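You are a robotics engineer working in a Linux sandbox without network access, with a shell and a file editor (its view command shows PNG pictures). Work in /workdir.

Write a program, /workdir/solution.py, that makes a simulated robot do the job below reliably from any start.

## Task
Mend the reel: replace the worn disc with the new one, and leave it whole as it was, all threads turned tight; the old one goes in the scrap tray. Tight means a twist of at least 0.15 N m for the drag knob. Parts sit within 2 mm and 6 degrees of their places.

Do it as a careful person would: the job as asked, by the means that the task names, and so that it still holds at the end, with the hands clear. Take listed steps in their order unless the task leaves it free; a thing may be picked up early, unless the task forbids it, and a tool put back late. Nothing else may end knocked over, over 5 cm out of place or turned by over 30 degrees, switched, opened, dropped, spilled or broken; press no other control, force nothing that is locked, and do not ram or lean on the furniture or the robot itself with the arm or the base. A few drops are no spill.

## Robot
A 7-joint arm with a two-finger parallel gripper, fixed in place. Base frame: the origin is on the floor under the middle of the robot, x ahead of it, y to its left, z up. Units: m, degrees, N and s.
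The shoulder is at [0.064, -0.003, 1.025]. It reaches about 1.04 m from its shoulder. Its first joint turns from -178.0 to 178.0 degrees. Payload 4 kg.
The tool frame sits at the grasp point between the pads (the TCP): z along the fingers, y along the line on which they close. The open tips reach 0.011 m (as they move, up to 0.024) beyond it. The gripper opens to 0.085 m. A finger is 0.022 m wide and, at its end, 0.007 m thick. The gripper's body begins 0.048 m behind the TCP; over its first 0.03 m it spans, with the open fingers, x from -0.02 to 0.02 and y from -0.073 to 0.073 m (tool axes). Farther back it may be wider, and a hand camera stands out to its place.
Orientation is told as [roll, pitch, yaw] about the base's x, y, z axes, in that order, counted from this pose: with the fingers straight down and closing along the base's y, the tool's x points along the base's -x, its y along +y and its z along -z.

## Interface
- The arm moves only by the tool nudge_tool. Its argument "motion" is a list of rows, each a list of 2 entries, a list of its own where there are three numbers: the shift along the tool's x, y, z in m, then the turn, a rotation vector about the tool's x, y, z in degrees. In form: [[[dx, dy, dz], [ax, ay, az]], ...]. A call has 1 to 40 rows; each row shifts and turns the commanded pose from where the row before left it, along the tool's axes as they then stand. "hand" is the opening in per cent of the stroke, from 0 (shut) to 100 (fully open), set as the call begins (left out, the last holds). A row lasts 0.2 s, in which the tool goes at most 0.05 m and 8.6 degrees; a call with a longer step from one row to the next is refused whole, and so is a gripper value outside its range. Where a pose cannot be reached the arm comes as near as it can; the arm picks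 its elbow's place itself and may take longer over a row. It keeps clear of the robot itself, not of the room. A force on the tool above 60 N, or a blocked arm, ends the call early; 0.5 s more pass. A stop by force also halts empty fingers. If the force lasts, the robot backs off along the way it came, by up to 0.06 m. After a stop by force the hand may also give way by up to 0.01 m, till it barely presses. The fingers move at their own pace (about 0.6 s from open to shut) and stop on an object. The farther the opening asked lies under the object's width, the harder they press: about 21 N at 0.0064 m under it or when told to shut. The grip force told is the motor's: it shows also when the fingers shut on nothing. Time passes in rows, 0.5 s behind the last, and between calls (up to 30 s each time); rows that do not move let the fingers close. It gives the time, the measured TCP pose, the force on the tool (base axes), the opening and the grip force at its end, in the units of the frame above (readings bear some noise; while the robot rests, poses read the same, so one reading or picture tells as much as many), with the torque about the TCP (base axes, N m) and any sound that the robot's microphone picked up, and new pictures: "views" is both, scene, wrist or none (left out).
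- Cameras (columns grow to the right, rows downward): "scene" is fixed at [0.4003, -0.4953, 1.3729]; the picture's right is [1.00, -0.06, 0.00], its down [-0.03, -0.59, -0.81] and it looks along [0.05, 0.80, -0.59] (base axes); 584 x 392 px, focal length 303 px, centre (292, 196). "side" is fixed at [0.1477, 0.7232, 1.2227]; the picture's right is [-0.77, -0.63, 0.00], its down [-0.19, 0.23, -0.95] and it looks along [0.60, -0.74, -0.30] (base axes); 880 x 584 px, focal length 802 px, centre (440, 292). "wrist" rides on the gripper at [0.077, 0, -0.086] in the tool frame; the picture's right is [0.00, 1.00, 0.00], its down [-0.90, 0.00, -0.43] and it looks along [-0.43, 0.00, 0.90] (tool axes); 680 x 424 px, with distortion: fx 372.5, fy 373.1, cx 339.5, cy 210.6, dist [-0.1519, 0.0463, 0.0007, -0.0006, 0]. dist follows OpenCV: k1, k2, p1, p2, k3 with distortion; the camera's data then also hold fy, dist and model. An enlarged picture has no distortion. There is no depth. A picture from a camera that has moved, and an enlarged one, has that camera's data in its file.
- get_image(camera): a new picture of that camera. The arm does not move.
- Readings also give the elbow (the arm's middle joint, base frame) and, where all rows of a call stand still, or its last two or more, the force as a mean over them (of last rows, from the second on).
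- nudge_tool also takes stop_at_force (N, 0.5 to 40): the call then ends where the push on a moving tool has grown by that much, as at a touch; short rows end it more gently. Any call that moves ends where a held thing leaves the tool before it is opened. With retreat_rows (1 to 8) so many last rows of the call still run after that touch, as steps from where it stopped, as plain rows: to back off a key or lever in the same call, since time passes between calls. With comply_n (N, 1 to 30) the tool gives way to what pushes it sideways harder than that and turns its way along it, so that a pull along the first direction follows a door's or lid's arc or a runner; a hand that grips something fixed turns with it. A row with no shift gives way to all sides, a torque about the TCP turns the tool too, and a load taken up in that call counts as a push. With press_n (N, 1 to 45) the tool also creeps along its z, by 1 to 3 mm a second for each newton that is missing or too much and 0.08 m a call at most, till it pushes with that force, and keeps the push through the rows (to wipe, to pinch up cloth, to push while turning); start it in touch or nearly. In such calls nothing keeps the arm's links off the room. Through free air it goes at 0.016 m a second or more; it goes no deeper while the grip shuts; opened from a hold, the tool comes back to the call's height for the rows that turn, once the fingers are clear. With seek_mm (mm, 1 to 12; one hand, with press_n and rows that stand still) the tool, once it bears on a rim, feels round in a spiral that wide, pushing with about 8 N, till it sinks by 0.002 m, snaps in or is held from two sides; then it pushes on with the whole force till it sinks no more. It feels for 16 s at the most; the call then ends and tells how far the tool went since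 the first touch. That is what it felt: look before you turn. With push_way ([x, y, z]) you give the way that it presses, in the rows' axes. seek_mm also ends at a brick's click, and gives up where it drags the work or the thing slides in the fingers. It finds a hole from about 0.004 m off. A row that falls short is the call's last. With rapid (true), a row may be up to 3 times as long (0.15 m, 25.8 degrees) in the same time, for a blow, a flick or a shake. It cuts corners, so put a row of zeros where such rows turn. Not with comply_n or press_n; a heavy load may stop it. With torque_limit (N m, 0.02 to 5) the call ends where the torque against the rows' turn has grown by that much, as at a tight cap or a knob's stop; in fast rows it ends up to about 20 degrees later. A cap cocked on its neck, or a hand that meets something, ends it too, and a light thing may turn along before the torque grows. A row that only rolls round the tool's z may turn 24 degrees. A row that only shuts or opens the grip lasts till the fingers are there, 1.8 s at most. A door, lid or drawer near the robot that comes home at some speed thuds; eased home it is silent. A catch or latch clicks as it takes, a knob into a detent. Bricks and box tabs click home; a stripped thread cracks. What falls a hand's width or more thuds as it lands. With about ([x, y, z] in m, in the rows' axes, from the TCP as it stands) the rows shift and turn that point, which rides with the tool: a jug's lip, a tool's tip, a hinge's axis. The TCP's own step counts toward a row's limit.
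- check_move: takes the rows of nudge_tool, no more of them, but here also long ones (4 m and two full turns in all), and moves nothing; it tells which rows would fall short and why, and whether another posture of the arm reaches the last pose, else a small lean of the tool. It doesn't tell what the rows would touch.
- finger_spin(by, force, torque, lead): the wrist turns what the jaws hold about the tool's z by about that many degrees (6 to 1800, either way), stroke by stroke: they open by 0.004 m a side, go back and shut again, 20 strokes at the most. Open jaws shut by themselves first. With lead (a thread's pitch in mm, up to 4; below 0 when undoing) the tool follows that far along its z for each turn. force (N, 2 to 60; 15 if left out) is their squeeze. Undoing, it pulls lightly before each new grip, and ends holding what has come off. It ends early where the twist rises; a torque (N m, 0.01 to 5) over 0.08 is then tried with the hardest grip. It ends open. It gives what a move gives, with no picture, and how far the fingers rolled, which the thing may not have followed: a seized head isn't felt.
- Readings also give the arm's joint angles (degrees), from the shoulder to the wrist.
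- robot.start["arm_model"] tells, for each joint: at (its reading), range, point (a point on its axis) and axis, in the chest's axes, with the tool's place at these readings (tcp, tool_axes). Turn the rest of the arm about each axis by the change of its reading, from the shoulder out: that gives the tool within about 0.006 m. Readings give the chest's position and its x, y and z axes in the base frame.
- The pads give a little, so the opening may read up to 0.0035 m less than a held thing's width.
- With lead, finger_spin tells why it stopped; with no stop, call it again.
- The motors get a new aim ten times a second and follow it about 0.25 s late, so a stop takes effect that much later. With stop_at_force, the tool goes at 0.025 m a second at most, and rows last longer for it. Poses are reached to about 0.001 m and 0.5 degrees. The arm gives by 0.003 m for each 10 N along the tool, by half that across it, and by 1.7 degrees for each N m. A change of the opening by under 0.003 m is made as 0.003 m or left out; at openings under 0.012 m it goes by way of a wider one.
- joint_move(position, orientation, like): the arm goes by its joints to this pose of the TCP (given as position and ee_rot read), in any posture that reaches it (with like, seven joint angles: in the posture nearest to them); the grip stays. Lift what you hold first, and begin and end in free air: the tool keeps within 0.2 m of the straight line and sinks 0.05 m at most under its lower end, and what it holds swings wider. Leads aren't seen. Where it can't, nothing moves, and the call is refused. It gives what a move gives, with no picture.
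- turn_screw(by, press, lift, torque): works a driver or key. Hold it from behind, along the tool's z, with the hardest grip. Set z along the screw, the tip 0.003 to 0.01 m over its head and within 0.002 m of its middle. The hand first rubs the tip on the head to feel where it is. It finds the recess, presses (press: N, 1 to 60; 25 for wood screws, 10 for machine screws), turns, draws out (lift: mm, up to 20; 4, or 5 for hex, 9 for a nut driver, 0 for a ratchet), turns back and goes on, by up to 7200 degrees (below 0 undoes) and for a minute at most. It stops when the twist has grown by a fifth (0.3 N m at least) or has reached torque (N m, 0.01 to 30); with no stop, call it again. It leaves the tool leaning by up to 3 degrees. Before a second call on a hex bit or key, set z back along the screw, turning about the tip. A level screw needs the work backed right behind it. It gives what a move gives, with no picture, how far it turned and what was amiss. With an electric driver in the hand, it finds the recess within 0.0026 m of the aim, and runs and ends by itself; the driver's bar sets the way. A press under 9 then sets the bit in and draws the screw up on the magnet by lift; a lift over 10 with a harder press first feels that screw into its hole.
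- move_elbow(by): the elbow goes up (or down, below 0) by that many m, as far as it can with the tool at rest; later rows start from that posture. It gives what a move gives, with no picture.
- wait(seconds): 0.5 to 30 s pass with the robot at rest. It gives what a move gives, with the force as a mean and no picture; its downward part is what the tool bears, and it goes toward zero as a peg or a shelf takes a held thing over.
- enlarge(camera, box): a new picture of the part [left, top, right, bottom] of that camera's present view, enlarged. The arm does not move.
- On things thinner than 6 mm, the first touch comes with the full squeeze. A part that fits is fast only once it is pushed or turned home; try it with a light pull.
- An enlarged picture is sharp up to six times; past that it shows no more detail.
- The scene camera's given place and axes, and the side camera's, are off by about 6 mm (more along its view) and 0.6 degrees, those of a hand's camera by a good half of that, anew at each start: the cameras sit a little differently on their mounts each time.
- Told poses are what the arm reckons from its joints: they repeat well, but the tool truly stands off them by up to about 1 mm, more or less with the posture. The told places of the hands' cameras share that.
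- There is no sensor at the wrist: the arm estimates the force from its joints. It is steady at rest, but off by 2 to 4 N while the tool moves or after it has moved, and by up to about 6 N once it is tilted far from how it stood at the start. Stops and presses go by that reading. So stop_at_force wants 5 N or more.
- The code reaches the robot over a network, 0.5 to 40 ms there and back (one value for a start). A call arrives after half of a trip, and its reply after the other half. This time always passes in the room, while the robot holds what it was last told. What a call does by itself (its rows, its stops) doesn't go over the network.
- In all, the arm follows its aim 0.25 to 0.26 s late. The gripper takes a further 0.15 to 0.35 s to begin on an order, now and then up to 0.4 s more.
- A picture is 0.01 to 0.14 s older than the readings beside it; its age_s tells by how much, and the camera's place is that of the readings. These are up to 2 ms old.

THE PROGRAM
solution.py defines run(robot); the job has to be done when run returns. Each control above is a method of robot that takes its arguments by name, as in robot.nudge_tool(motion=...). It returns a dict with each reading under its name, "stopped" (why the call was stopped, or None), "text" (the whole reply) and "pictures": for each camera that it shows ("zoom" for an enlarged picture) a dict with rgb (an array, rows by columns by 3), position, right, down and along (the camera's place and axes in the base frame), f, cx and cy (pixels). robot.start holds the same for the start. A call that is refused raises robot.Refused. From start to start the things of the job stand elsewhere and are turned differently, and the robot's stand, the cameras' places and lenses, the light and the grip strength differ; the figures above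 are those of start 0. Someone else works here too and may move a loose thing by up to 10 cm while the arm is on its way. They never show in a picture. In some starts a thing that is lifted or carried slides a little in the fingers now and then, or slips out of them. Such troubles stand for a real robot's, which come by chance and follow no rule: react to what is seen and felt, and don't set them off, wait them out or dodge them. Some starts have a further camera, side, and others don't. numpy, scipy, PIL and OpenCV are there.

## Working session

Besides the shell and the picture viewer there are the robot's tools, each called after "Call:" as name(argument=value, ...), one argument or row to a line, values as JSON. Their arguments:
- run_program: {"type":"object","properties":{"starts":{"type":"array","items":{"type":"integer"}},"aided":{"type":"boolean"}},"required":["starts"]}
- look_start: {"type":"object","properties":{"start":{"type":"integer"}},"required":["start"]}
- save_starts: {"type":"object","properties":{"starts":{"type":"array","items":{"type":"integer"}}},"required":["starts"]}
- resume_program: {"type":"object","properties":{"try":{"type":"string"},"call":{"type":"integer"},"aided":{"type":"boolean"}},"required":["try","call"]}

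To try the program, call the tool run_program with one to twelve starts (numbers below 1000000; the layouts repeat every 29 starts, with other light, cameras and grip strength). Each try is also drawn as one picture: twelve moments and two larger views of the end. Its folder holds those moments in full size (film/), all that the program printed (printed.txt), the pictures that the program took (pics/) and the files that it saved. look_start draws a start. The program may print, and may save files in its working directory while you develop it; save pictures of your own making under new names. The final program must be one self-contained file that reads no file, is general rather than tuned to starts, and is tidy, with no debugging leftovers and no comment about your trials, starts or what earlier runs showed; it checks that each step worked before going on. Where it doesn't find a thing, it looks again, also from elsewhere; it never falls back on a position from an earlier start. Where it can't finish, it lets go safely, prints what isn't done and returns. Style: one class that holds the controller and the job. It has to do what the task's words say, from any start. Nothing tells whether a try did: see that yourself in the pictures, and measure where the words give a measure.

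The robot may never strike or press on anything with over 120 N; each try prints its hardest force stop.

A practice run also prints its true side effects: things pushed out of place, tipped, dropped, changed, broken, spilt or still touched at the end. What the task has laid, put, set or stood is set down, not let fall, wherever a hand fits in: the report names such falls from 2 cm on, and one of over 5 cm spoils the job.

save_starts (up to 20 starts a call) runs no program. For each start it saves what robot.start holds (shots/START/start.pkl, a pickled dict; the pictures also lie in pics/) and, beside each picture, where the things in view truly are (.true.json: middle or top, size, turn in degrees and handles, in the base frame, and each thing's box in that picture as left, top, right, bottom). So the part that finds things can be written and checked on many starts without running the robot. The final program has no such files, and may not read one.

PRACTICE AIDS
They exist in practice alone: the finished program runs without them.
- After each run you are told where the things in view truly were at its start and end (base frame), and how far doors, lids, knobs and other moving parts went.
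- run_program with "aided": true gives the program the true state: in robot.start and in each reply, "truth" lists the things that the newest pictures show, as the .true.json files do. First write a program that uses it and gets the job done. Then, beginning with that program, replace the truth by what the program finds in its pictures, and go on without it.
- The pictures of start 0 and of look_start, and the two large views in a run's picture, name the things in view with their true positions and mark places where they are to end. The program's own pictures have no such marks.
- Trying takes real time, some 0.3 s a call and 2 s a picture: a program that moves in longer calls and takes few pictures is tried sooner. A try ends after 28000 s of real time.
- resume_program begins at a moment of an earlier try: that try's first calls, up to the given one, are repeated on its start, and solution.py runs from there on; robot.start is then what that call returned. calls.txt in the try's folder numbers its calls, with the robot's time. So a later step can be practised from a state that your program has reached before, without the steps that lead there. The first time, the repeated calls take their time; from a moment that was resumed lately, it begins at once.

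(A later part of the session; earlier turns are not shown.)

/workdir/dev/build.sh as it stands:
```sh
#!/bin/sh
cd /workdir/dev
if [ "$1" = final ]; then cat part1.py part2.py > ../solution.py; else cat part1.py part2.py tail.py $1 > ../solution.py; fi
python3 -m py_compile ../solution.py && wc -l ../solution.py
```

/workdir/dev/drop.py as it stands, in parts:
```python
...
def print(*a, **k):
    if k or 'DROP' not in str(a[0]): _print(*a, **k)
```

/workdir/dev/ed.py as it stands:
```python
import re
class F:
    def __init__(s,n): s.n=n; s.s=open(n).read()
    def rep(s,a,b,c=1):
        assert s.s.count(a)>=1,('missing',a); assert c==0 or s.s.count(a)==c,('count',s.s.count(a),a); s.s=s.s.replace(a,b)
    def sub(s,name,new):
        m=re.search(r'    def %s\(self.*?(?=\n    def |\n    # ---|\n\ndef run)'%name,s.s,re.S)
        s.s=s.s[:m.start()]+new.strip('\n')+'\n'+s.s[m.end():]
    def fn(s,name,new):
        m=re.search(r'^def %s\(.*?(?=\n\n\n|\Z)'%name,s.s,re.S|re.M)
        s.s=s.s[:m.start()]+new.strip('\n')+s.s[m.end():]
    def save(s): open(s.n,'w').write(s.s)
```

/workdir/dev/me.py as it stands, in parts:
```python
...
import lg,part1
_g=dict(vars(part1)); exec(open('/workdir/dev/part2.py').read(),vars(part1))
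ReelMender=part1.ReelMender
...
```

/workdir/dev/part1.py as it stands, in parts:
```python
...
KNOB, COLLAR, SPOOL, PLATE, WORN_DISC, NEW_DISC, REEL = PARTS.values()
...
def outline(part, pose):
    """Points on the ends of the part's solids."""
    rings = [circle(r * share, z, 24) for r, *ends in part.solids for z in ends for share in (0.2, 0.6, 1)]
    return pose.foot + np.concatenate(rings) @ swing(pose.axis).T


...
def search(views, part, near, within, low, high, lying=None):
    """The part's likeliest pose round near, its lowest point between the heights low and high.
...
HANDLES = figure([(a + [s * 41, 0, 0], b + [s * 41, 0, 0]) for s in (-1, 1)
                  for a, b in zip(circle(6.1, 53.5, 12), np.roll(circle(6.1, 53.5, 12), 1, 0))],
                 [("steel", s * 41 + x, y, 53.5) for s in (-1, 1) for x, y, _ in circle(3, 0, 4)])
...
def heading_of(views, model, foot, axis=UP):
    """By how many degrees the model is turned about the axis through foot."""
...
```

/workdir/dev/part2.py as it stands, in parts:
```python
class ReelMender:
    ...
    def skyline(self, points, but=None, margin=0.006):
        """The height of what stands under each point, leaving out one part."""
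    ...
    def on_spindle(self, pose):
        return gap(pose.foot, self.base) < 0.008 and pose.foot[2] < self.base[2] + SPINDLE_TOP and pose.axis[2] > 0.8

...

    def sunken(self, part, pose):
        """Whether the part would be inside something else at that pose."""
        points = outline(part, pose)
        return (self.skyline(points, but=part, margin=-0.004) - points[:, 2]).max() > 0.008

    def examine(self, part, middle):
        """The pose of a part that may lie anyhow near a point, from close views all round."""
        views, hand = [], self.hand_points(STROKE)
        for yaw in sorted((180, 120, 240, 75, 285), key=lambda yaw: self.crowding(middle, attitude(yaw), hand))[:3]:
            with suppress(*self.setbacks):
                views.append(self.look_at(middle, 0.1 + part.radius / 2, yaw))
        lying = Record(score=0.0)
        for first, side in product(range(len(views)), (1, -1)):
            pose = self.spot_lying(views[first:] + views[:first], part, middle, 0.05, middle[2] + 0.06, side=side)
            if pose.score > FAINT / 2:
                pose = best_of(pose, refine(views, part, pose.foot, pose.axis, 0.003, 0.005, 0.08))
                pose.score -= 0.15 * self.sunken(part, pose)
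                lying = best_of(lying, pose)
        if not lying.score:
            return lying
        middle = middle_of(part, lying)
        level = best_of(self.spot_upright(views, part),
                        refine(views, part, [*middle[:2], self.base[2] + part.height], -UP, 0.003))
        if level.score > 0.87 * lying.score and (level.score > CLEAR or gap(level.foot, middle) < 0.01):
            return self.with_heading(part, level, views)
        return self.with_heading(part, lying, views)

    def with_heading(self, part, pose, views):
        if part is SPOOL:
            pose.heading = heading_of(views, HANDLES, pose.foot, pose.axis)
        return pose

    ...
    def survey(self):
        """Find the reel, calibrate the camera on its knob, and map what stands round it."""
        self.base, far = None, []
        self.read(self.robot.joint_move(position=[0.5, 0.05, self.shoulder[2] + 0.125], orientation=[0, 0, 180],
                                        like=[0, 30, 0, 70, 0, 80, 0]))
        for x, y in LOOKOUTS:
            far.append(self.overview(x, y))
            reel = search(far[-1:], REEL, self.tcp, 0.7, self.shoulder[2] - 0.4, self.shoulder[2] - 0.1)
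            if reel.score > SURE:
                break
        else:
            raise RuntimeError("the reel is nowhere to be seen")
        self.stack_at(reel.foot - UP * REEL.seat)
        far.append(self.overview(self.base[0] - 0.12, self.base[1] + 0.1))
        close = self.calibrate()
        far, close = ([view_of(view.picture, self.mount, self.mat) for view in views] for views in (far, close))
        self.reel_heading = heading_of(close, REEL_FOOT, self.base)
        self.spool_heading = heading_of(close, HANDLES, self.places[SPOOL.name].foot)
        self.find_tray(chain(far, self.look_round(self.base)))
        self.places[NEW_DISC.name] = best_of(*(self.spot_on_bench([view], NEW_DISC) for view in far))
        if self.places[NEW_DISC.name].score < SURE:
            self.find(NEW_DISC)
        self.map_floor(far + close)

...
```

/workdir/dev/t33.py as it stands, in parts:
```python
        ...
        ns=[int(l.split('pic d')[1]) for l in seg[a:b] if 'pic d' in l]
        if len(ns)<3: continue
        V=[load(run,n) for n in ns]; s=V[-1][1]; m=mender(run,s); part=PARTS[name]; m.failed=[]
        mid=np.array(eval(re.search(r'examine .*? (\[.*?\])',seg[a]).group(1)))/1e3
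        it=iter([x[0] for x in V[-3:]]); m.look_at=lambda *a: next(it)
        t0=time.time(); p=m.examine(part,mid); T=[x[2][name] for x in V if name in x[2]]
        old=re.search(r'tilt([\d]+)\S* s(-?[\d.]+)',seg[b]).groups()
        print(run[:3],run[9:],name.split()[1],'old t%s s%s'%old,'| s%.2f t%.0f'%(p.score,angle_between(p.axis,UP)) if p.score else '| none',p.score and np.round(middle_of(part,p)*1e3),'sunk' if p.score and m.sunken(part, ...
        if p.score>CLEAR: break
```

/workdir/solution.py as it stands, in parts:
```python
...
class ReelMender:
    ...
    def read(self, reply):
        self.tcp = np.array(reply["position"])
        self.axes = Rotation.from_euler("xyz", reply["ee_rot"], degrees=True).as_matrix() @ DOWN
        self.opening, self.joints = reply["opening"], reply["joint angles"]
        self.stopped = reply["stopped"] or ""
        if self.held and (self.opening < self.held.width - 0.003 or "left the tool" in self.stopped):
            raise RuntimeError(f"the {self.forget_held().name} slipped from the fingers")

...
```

```bash
cd /workdir/dev; python3 - <<'E'
from ed import *
f=F('part2.py')
f.sub('sunken','''
    def sunken(self, part, pose):
        """The share of the part that would be inside something else at that pose."""
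        points = outline(part, pose)
        return (self.skyline(points, but=part, margin=-0.004) - points[:, 2] > 0.005).mean()
''')
f.rep("pose.score -= 0.15 * self.sunken(part, pose)","pose.score -= min(0.15, 0.7 * self.sunken(part, pose))")
f.rep("self.spool_heading = heading_of(close, HANDLES, self.places[SPOOL.name].foot)","self.spool_heading = self.with_heading(SPOOL, self.places[SPOOL.name], close).heading")
f.save()
f=F('t33.py')
f.rep("""'sunk' if p.score and m.sunken(part,p) else ''""","""'sunk%.2f'%m.sunken(part,p) if p.score and m.sunken(part,p) else ''""")
f.rep("m.failed=[]\n","m.failed=[]\n        if not hasattr(m.places['line spool'],'heading') and m.on_spindle(m.places['line spool']): m.places['line spool'].heading=0.\n")
f.rep("        if len(ns)<3: continue\n","        if len(ns)<3: continue\n        if float(re.search(r' s(-?[\\d.]+)',seg[b]).group(1))>0.58: break\n")
f.save()
E
(OMP_NUM_THREADS=1 timeout 1500 python3 t33.py 0 2 020,016 > /tmp/a0.txt 2>&1 & OMP_NUM_THREADS=1 timeout 1500 python3 t33.py 1 2 020,016 > /tmp/a1.txt 2>&1; wait); cat /tmp/a0.txt /tmp/a1.txt | cut -c1-200 | sort -s -k3,3 -k2,2n
```

```text
020 16 collar old t89 s0.42 | s0.57 t89 [579. 270. 822.]  T ([0.579, 0.269, 0.823], 90) 13s
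020 21 collar old t90 s0.50 | s0.50 t90 [673. 146. 773.]  T ([0.673, 0.146, 0.773], 90) 15s
016 4 disc old t180 s0.13 | s0.13 t180 [ 765. -202.  738.]  T  13s
016 4 disc old t180 s0.12 | s0.12 t180 [694.  78. 738.] sunk1.00 T ([0.692, 0.085, 0.801], 70) 17s
016 4 disc old t124 s0.18 | s0.18 t124 [361.  14. 769.]  T  11s
020 21 disc old t149 s0.58 | s0.72 t30 [609. 162. 755.]  T ([0.609, 0.162, 0.755], 30) 21s
020 17 knob old t0 s0.05 | s0.12 t29 [522. 190. 818.] sunk0.05 T ([0.404, -0.002, 0.747], 87) 10s
020 21 knob old t97 s0.24 | s0.27 t91 [711. 270. 769.] sunk0.19 T ([-0.975, 1.792, 0.017], 87) 12s
020 21 knob old t88 s0.28 | s0.31 t93 [712. 128. 768.] sunk0.48 T ([-0.975, 1.792, 0.017], 87) 12s
020 21 knob old t101 s0.27 | s0.26 t102 [364.  60. 743.] sunk0.01 T ([-0.975, 1.792, 0.017], 87) 8s
020 22 knob old t93 s0.26 | s0.26 t88 [612. 171. 769.] sunk0.20 T ([0.508, 0.257, 0.747], 87) 13s
020 22 knob old t89 s0.31 | s0.32 t92 [611.  29. 763.] sunk0.31 T ([0.508, 0.257, 0.747], 87) 13s
020 22 knob old t86 s0.56 | s0.56 t86 [508. 257. 745.]  T ([0.508, 0.257, 0.747], 87) 10s
016 2 plate old t0 s0.36 | s0.36 t0 [659. 148. 775.] sunk0.08 T ([0.655, -0.085, 0.741], 4) 17s
016 4 plate old t0 s0.36 | s0.20 t44 [684.  68. 782.] sunk0.13 T ([0.605, 0.139, 0.754], 26) 16s
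016 4 plate old t0 s0.37 | s0.20 t38 [686.  66. 779.] sunk0.14 T ([0.605, 0.139, 0.754], 26) 14s
016 6 plate old t20 s0.57 | s0.72 t20 [659.  59. 780.] sunk0.01 T ([0.658, 0.059, 0.781], 20) 18s
016 7 plate old t0 s0.28 | s0.18 t120 [763.  83. 795.] sunk0.05 T ([0.68, 0.074, 0.779], 160) 16s
016 7 plate old t0 s0.31 | s0.20 t119 [742. 132. 781.] sunk0.07 T ([0.68, 0.074, 0.779], 160) 15s
020 17 plate old t19 s0.35 | s0.69 t177 [509. 258. 769.]  T ([0.509, 0.257, 0.769], 175) 17s
020 19 plate old t0 s0.26 | s0.29 t77 [696. 121. 788.] sunk0.05 T  19s
020 19 plate old t52 s0.31 | s0.31 t53 [ 703. -158.  794.]  T  12s
020 19 plate old t0 s0.29 | s0.33 t39 [633. 138. 799.]  T  17s
020 20 plate old t0 s0.23 | s0.39 t144 [640. 141. 781.] sunk0.04 T ([0.64, 0.139, 0.783], 154) 18s
020 20 plate old t49 s0.29 | s0.29 t50 [ 652. -211.  787.]  T ([0.64, 0.139, 0.783], 154) 12s
020 20 plate old t0 s0.28 | s0.44 t143 [642. 141. 781.] sunk0.04 T ([0.64, 0.139, 0.783], 154) 16s
020 21 plate old t0 s0.36 | s0.21 t33 [672. 203. 766.] sunk0.44 T ([0.612, 0.223, 0.756], 30) 17s
020 21 plate old t29 s0.57 | s0.71 t30 [612. 223. 757.] sunk0.01 T ([0.612, 0.223, 0.756], 30) 18s
016 0 spool old t0 s0.29 | s0.18 t152 [717. 153. 754.] sunk0.80 T ([0.488, 0.064, 0.757], 180) 24s
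016 2 spool old t180 s0.21 | s0.22 t180 [655. 152. 750.] sunk0.70 T ([0.427, 0.463, 0.78], 90) 21s
016 2 spool old t98 s0.11 | none 0.0  T ([0.427, 0.463, 0.78], 90) 4s
016 2 spool old t95 s0.24 | s0.29 t96 [817.  32. 766.] sunk0.04 T ([0.427, 0.463, 0.78], 90) 8s
016 4 spool old t180 s0.33 | s0.34 t180 [711.  99. 752.] sunk0.75 T ([0.854, 0.427, 0.78], 90) 26s
016 4 spool old t180 s0.13 | s0.12 t123 [693. 103. 796.] sunk0.07 T ([0.854, 0.427, 0.78], 90) 25s
016 4 spool old t180 s0.21 | s0.19 t180 [720.  98. 752.] sunk0.69 T ([0.854, 0.427, 0.78], 90) 26s
016 5 spool old t180 s0.19 | s0.15 t173 [679. 196. 793.] sunk0.05 T ([0.857, 0.058, 0.757], 156) 26s
016 5 spool old t180 s0.29 | s0.18 t169 [680. 194. 799.] sunk0.01 T ([0.857, 0.058, 0.757], 156) 26s
016 5 spool old t105 s0.16 | none 0.0  T ([0.857, 0.058, 0.757], 156) 6s
016 6 spool old t76 s0.37 | s0.45 t77 [585. 120. 786.]  T ([0.579, 0.119, 0.785], 76) 20s
016 6 spool old t180 s0.02 | none 0.0  T ([0.579, 0.119, 0.785], 76) 21s
016 6 spool old t180 s0.25 | s0.24 t180 [717. 102. 752.] sunk0.70 T ([0.579, 0.119, 0.785], 76) 25s
016 7 spool old t25 s0.19 | s0.22 t23 [653. -66. 725.] sunk0.52 T ([0.424, 0.089, 0.027], 0) 25s
016 7 spool old t64 s0.23 | none 0.0  T ([0.424, 0.089, 0.027], 0) 4s
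016 7 spool old t100 s0.22 | s0.26 t94 [886.   1. 788.]  T ([0.424, 0.089, 0.027], 0) 6s
020 16 spool old t70 s0.46 | s0.46 t70 [588. 245. 831.] sunk0.00 T ([0.584, 0.244, 0.834], 71) 26s
020 16 spool old t180 s0.28 | s0.26 t56 [617. 232. 852.]  T ([0.584, 0.244, 0.834], 71) 21s
020 16 spool old t44 s0.27 | s0.27 t44 [622. 254. 871.]  T ([0.584, 0.244, 0.834], 71) 23s
020 17 spool old t180 s0.35 | s0.35 t180 [561. 200. 752.] sunk0.75 T ([0.341, 0.311, 0.757], 156) 25s
020 17 spool old t180 s0.33 | s0.33 t180 [561. 200. 752.] sunk0.75 T ([0.422, 0.371, 0.757], 180) 27s
020 18 spool old t71 s0.44 | s0.59 t71 [592. 114. 832.] sunk0.00 T  24s
020 21 spool old t70 s0.43 | s0.55 t70 [695. 215. 833.] sunk0.04 T ([0.692, 0.219, 0.834], 70) 26s
020 21 spool old t180 s0.23 | s0.23 t180 [721. 197. 752.] sunk0.69 T ([0.441, 0.39, 0.757], 156) 24s
020 21 spool old t180 s0.21 | s0.20 t180 [719. 198. 752.] sunk0.70 T ([0.441, 0.39, 0.757], 156) 25s
```

```bash
cd /workdir/dev; cp part1.py part1_v16.py; cp part2.py part2_v16.py; ./build.sh final; cd ..; awk 'length>120{print FNR": "length}' solution.py; grep -n 'truth\|pickle\|open(' solution.py; grep -n -A3 'axes = unit(UP' solution.py
```

```text
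1208 ../solution.py
410:    axes = unit(UP * RANDOM.choice([1e-3, 1e-3, 1e-3, 1.5, 20, -4 if lying else 1], (count, 1))
411-                + RANDOM.normal(size=(count, 3)) * leaning)
412-    middles = on_plane(view, pixels, RANDOM.uniform(low, high, count) + overhang(part, axes))
413-
```

Call:
run_program(
  starts=[112,113,114,115,116,117,118,119,120,121,122,123],
  aided=false,
)

```text
start 112: the program ran to its end; ended at 686 s after 180 calls; force stops 0; side effects: none; picture: runs/021_start112/film.png
truly, at the start (base frame, m): new disc middle [0.685, -0.086, 0.739], turned -5.0 degrees; ratchet plate middle [0.61, 0.1, 0.778], turned -90.0 degrees; line spool middle [0.61, 0.1, 0.804], turned -90.0 degrees; drag collar middle [0.61, 0.1, 0.828], turned -90.0 degrees; drag knob middle [0.61, 0.1, 0.843], turned -90.0 degrees; scrap tray top [0.68, -0.23, 0.734], turned -90.0 degrees
truly, at the end (base frame, m): new disc middle [0.61, 0.1, 0.775], turned 13.0 degrees; ratchet plate middle [0.61, 0.1, 0.778], turned -90.0 degrees; line spool middle [0.61, 0.1, 0.804], turned -92.0 degrees; drag collar middle [0.61, 0.099, 0.828], turned -91.0 degrees; drag knob middle [0.61, 0.1, 0.843], turned 0.0 degrees; worn disc middle [0.682, -0.231, 0.743], turned -121.0 degrees; scrap tray top [0.68, -0.23, 0.734], turned -90.0 degrees; leaflet middle [0.933, -0.011, 0.863], turned -106.0 degrees; scrap tray middle [0.68, -0.23, 0.741], turned -90.0 degrees
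The reel is mended.

start 113: the program ran to its end; ended at 680 s after 180 calls; force stops 0; side effects: none; picture: runs/021_start113/film.png
truly, at the start (base frame, m): new disc middle [0.674, -0.132, 0.739], turned 141.0 degrees; line spool middle [0.66, 0.05, 0.804], turned -90.0 degrees; drag collar middle [0.66, 0.05, 0.828], turned -90.0 degrees; drag knob middle [0.66, 0.05, 0.843], turned -90.0 degrees; scrap tray top [0.73, -0.28, 0.734], turned -90.0 degrees
truly, at the end (base frame, m): new disc middle [0.66, 0.05, 0.775], turned 155.0 degrees; line spool middle [0.66, 0.05, 0.804], turned -89.0 degrees; drag collar middle [0.66, 0.05, 0.828], turned -96.0 degrees; drag knob middle [0.66, 0.05, 0.843], turned -1.0 degrees; worn disc middle [0.731, -0.282, 0.743], turned -118.0 degrees; scrap tray top [0.73, -0.28, 0.734], turned -90.0 degrees; leaflet middle [1.011, -0.015, 0.863], turned -82.0 degrees; scrap tray middle [0.73, -0.28, 0.741], turned -90.0 degrees
The reel is mended.

start 114: the program ran to its end; ended at 676 s after 186 calls; force stops 0; side effects: none; picture: runs/021_start114/film.png
truly, at the start (base frame, m): new disc middle [0.566, -0.036, 0.739], turned 23.0 degrees; line spool middle [0.56, 0.15, 0.804], turned -90.0 degrees; drag collar middle [0.56, 0.15, 0.828], turned -90.0 degrees; drag knob middle [0.56, 0.15, 0.843], turned -90.0 degrees; scrap tray top [0.63, -0.18, 0.734], turned -90.0 degrees; scrap tray middle [0.63, -0.18, 0.741], turned -90.0 degrees
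truly, at the end (base frame, m): new disc middle [0.56, 0.15, 0.775], turned 45.0 degrees; line spool middle [0.56, 0.15, 0.804], turned -90.0 degrees; drag collar middle [0.561, 0.15, 0.828], turned -91.0 degrees; drag knob middle [0.56, 0.15, 0.843], turned -175.0 degrees; worn disc middle [0.641, -0.182, 0.743], turned -125.0 degrees; scrap tray top [0.63, -0.18, 0.734], turned -90.0 degrees; scrap tray middle [0.63, -0.18, 0.741], turned -90.0 degrees; leaflet middle [0.942, 0.024, 0.863], turned -87.0 degrees
The reel is mended.

start 115: the program ran to its end; ended at 671 s after 180 calls; force stops 0; side effects: none; picture: runs/021_start115/film.png
truly, at the start (base frame, m): new disc middle [0.486, -0.002, 0.739], turned 40.0 degrees; ratchet plate middle [0.61, 0.2, 0.778], turned -90.0 degrees; line spool middle [0.61, 0.2, 0.804], turned -90.0 degrees; drag collar middle [0.61, 0.2, 0.828], turned -90.0 degrees; drag knob middle [0.61, 0.2, 0.843], turned -90.0 degrees; scrap tray top [0.68, -0.13, 0.734], turned -90.0 degrees
truly, at the end (base frame, m): new disc middle [0.61, 0.2, 0.775], turned 58.0 degrees; ratchet plate middle [0.61, 0.201, 0.778], turned -89.0 degrees; line spool middle [0.61, 0.2, 0.804], turned -89.0 degrees; drag collar middle [0.61, 0.199, 0.828], turned -89.0 degrees; drag knob middle [0.61, 0.2, 0.843], turned -172.0 degrees; worn disc middle [0.681, -0.131, 0.743], turned -120.0 degrees; scrap tray top [0.68, -0.13, 0.734], turned -90.0 degrees; leaflet middle [0.822, 0.338, 0.863], turned -88.0 degrees; scrap tray middle [0.68, -0.13, 0.741], turned -90.0 degrees
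The reel is mended.

start 116: the program ran to its end; ended at 703 s after 188 calls; force stops 0; side effects: none; picture: runs/021_start116/film.png
truly, at the start (base frame, m): new disc middle [0.646, 0.012, 0.739], turned -160.0 degrees; ratchet plate middle [0.71, 0.15, 0.778], turned -90.0 degrees; line spool middle [0.71, 0.15, 0.804], turned -90.0 degrees; drag collar middle [0.71, 0.15, 0.828], turned -90.0 degrees; drag knob middle [0.71, 0.15, 0.843], turned -90.0 degrees; worn disc middle [0.71, 0.15, 0.775], turned -90.0 degrees; scrap tray top [0.687, -0.12, 0.734], turned 177.0 degrees
truly, at the end (base frame, m): new disc middle [0.71, 0.15, 0.775], turned -150.0 degrees; ratchet plate middle [0.71, 0.15, 0.778], turned -93.0 degrees; line spool middle [0.71, 0.15, 0.804], turned -90.0 degrees; drag collar middle [0.71, 0.15, 0.828], turned -92.0 degrees; drag knob middle [0.71, 0.15, 0.843], turned 0.0 degrees; worn disc middle [0.688, -0.121, 0.743], turned -115.0 degrees; scrap tray top [0.687, -0.12, 0.734], turned 177.0 degrees; leaflet middle [1.003, 0.191, 0.863], turned -79.0 degrees; scrap tray middle [0.687, -0.12, 0.741], turned 177.0 degrees
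Setback in the step 'take off the line spool': the line spool slipped from the fingers.
The reel is mended.

start 117: the program ran to its end; ended at 678 s after 188 calls; force stops 0; side effects: none; picture: runs/021_start117/film.png
truly, at the start (base frame, m): new disc middle [0.678, 0.028, 0.739], turned -80.0 degrees; ratchet plate middle [0.61, 0.2, 0.778], turned -90.0 degrees; line spool middle [0.61, 0.2, 0.804], turned -90.0 degrees; drag collar middle [0.61, 0.2, 0.828], turned -90.0 degrees; drag knob middle [0.61, 0.2, 0.843], turned -90.0 degrees; scrap tray top [0.68, -0.13, 0.734], turned -90.0 degrees; scrap tray middle [0.68, -0.13, 0.741], turned -90.0 degrees
truly, at the end (base frame, m): new disc middle [0.61, 0.2, 0.775], turned -57.0 degrees; ratchet plate middle [0.611, 0.2, 0.778], turned -89.0 degrees; line spool middle [0.61, 0.2, 0.804], turned -91.0 degrees; drag collar middle [0.611, 0.2, 0.828], turned -88.0 degrees; drag knob middle [0.61, 0.2, 0.843], turned -175.0 degrees; worn disc middle [0.681, -0.131, 0.743], turned -120.0 degrees; scrap tray top [0.68, -0.13, 0.734], turned -90.0 degrees; leaflet middle [0.979, 0.153, 0.863], turned -89.0 degrees; scrap tray middle [0.68, -0.13, 0.741], turned -90.0 degrees
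Setback in the step 'screw the drag knob tight': the fingers missed the drag knob.
The reel is mended.

start 118: the program ran to its end; ended at 706 s after 196 calls; force stops 0; side effects: none; picture: runs/021_start118/film.png
truly, at the start (base frame, m): new disc middle [0.697, -0.062, 0.739], turned -86.0 degrees; ratchet plate middle [0.66, 0.15, 0.778], turned -90.0 degrees; line spool middle [0.66, 0.15, 0.804], turned -90.0 degrees; drag collar middle [0.66, 0.15, 0.828], turned -90.0 degrees; drag knob middle [0.66, 0.15, 0.843], turned -90.0 degrees; scrap tray top [0.73, -0.18, 0.734], turned -90.0 degrees
truly, at the end (base frame, m): new disc middle [0.66, 0.15, 0.775], turned -61.0 degrees; ratchet plate middle [0.661, 0.151, 0.778], turned -93.0 degrees; line spool middle [0.66, 0.15, 0.804], turned -91.0 degrees; drag collar middle [0.66, 0.15, 0.828], turned -92.0 degrees; drag knob middle [0.66, 0.15, 0.843], turned 5.0 degrees; worn disc middle [0.733, -0.181, 0.743], turned -122.0 degrees; scrap tray top [0.73, -0.18, 0.734], turned -90.0 degrees; leaflet middle [0.874, 0.192, 0.863], turned -89.0 degrees; scrap tray middle [0.73, -0.18, 0.741], turned -90.0 degrees
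Setback in the step 'put the worn disc in the tray': the worn disc slipped from the fingers.
The reel is mended.

start 119: the program ran to its end; ended at 695 s after 182 calls; force stops 0; side effects: none; picture: runs/021_start119/film.png
truly, at the start (base frame, m): new disc middle [0.492, -0.04, 0.739], turned -54.0 degrees; line spool middle [0.56, 0.15, 0.804], turned -90.0 degrees; drag collar middle [0.56, 0.15, 0.828], turned -90.0 degrees; drag knob middle [0.56, 0.15, 0.843], turned -90.0 degrees; scrap tray top [0.63, -0.18, 0.734], turned -90.0 degrees
truly, at the end (base frame, m): new disc middle [0.56, 0.15, 0.775], turned -32.0 degrees; line spool middle [0.56, 0.15, 0.804], turned -92.0 degrees; drag collar middle [0.559, 0.15, 0.828], turned -91.0 degrees; drag knob middle [0.56, 0.15, 0.843], turned -178.0 degrees; worn disc middle [0.631, -0.182, 0.743], turned -126.0 degrees; scrap tray top [0.63, -0.18, 0.734], turned -90.0 degrees; leaflet middle [0.843, 0.153, 0.863], turned -82.0 degrees; scrap tray middle [0.63, -0.18, 0.741], turned -90.0 degrees
The reel is mended.

start 120: the program ran to its end; ended at 689 s after 186 calls; force stops 0; side effects: none; picture: runs/021_start120/film.png
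truly, at the start (base frame, m): new disc middle [0.703, -0.091, 0.739], turned 8.0 degrees; line spool middle [0.71, 0.1, 0.804], turned -90.0 degrees; drag collar middle [0.71, 0.1, 0.828], turned -90.0 degrees; drag knob middle [0.71, 0.1, 0.843], turned -90.0 degrees; scrap tray top [0.78, -0.23, 0.734], turned -90.0 degrees
truly, at the end (base frame, m): new disc middle [0.71, 0.1, 0.775], turned 24.0 degrees; line spool middle [0.71, 0.099, 0.804], turned -89.0 degrees; drag collar middle [0.71, 0.1, 0.828], turned -118.0 degrees; drag knob middle [0.71, 0.1, 0.843], turned -1.0 degrees; worn disc middle [0.781, -0.231, 0.743], turned -121.0 degrees; scrap tray top [0.78, -0.23, 0.734], turned -90.0 degrees; leaflet middle [1.086, 0.065, 0.863], turned -96.0 degrees; scrap tray middle [0.78, -0.23, 0.741], turned -90.0 degrees
The reel is mended.

start 121: the program ran to its end; ended at 747 s after 211 calls; force stops 0; side effects: none; picture: runs/021_start121/film.png
truly, at the start (base frame, m): new disc middle [0.548, 0.052, 0.739], turned 128.0 degrees; line spool middle [0.66, 0.2, 0.804], turned -90.0 degrees; drag collar middle [0.66, 0.2, 0.828], turned -90.0 degrees; drag knob middle [0.66, 0.2, 0.843], turned -90.0 degrees; scrap tray top [0.73, -0.13, 0.734], turned -90.0 degrees
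truly, at the end (base frame, m): new disc middle [0.66, 0.2, 0.775], turned 140.0 degrees; line spool middle [0.66, 0.2, 0.804], turned -90.0 degrees; drag collar middle [0.661, 0.2, 0.828], turned -90.0 degrees; drag knob middle [0.66, 0.2, 0.843], turned 7.0 degrees; worn disc middle [0.732, -0.132, 0.743], turned -119.0 degrees; scrap tray top [0.73, -0.13, 0.734], turned -90.0 degrees; leaflet middle [0.978, 0.153, 0.863], turned -78.0 degrees; scrap tray middle [0.73, -0.13, 0.741], turned -90.0 degrees
Setback in the step 'put the worn disc in the tray': the worn disc slipped from the fingers.
Setback in the step 'put the worn disc in the tray': the worn disc slipped from the fingers.
Setback in the step 'put on the line spool': the line spool slipped from the fingers.
The reel is mended.

start 122: the program ran to its end; ended at 688 s after 180 calls; force stops 0; side effects: none; picture: runs/021_start122/film.png
truly, at the start (base frame, m): new disc middle [0.745, -0.08, 0.739], turned -140.0 degrees; ratchet plate middle [0.71, 0.1, 0.778], turned -90.0 degrees; line spool middle [0.71, 0.1, 0.804], turned -90.0 degrees; drag collar middle [0.71, 0.1, 0.828], turned -90.0 degrees; drag knob middle [0.71, 0.1, 0.843], turned -90.0 degrees; scrap tray top [0.78, -0.23, 0.734], turned -90.0 degrees
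truly, at the end (base frame, m): new disc middle [0.71, 0.1, 0.775], turned -125.0 degrees; ratchet plate middle [0.71, 0.1, 0.778], turned -91.0 degrees; line spool middle [0.71, 0.1, 0.804], turned -87.0 degrees; drag collar middle [0.71, 0.1, 0.828], turned -91.0 degrees; drag knob middle [0.71, 0.1, 0.843], turned -3.0 degrees; worn disc middle [0.781, -0.23, 0.743], turned -124.0 degrees; scrap tray top [0.78, -0.23, 0.734], turned -90.0 degrees; leaflet middle [1.042, 0.107, 0.863], turned -111.0 degrees; scrap tray middle [0.78, -0.23, 0.741], turned -90.0 degrees
The reel is mended.

start 123: the program ran to its end; ended at 699 s after 189 calls; force stops 0; side effects: none; picture: runs/021_start123/film.png
truly, at the start (base frame, m): new disc middle [0.648, -0.071, 0.739], turned -28.0 degrees; line spool middle [0.71, 0.1, 0.804], turned -90.0 degrees; drag collar middle [0.71, 0.1, 0.828], turned -90.0 degrees; drag knob middle [0.71, 0.1, 0.843], turned -90.0 degrees; scrap tray top [0.78, -0.23, 0.734], turned -90.0 degrees
truly, at the end (base frame, m): new disc middle [0.71, 0.1, 0.775], turned -13.0 degrees; line spool middle [0.71, 0.1, 0.804], turned -91.0 degrees; drag collar middle [0.71, 0.1, 0.828], turned -91.0 degrees; drag knob middle [0.71, 0.1, 0.843], turned -2.0 degrees; worn disc middle [0.78, -0.233, 0.743], turned -120.0 degrees; scrap tray top [0.78, -0.23, 0.734], turned -90.0 degrees; leaflet middle [0.978, 0.138, 0.863], turned -106.0 degrees; scrap tray middle [0.78, -0.23, 0.741], turned -90.0 degrees
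Setback in the step 'screw the drag knob tight': the fingers missed the drag knob.
The reel is mended.
```

```bash
cd /workdir && wc -l solution.py && python3 -c "import ast;t=ast.parse(open('solution.py').read());print([ (type(n).__name__,n.name) for n in t.body if isinstance(n,(ast.ClassDef,ast.FunctionDef))])" && ls -la --time-style=full-iso solution.py && ls -d runs/* | tail -3 && ls -la --time-style=full-iso runs/021 | head -30; grep -nE "open\(|truth|pickle|imwrite|np\.load|\.save\(" solution.py; find runs/021 -name 'solution*.py' | head -3 | while read f; do cmp "$f" solution.py && echo "same as $f"; done
```

```text
1208 solution.py
[('FunctionDef', 'unit'), ('FunctionDef', 'angle_between'), ('FunctionDef', 'gap'), ('FunctionDef', 'azimuth'), ('FunctionDef', 'wrap'), ('FunctionDef', 'turn'), ('FunctionDef', 'swing'), ('FunctionDef', 'attitude'), ('FunctionDef', 'pose_vector'), ('FunctionDef', 'pose_axes'), ('FunctionDef', 'circle'), ('FunctionDef', 'best_of'), ('FunctionDef', 'middle_of'), ('FunctionDef', 'overhang'), ('FunctionDef', 'outline'), ('FunctionDef', 'cylinders'), ('FunctionDef', 'tip_reach'), ('FunctionDef', 'hand_pieces'), ('FunctionDef', 'log_colour'), ('FunctionDef', 'mat_colour'), ('FunctionDef', 'colour_maps'), ('FunctionDef', 'edge_field'), ('FunctionDef', 'camera_of'), ('FunctionDef', 'view_of'), ('FunctionDef', 'project'), ('FunctionDef', 'on_plane'), ('FunctionDef', 'lookup'), ('FunctionDef', 'edge_at'), ('FunctionDef', 'colour_weight'), ('FunctionDef', 'seed_pixels'), ('FunctionDef', 'climb'), ('FunctionDef', 'in_sight'), ('FunctionDef', 'template'), ('FunctionDef', 'likeness'), ('FunctionDef', 'refine'), ('FunctionDef', 'search'), ('FunctionDef', 'figure'), ('FunctionDef', 'figure_likeness'), ('FunctionDef', 'heading_of'), ('FunctionDef',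 'search_tray'), ('ClassDef', 'ReelMender'), ('FunctionDef', 'run')]
-rw-r--r-- 1 agent agent 63555 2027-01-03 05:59:33.178372827 +0000 solution.py
runs/021_start121
runs/021_start122
runs/021_start123ls: cannot access 'runs/021': No such file or directory
find: ‘runs/021’: No such file or directory
```

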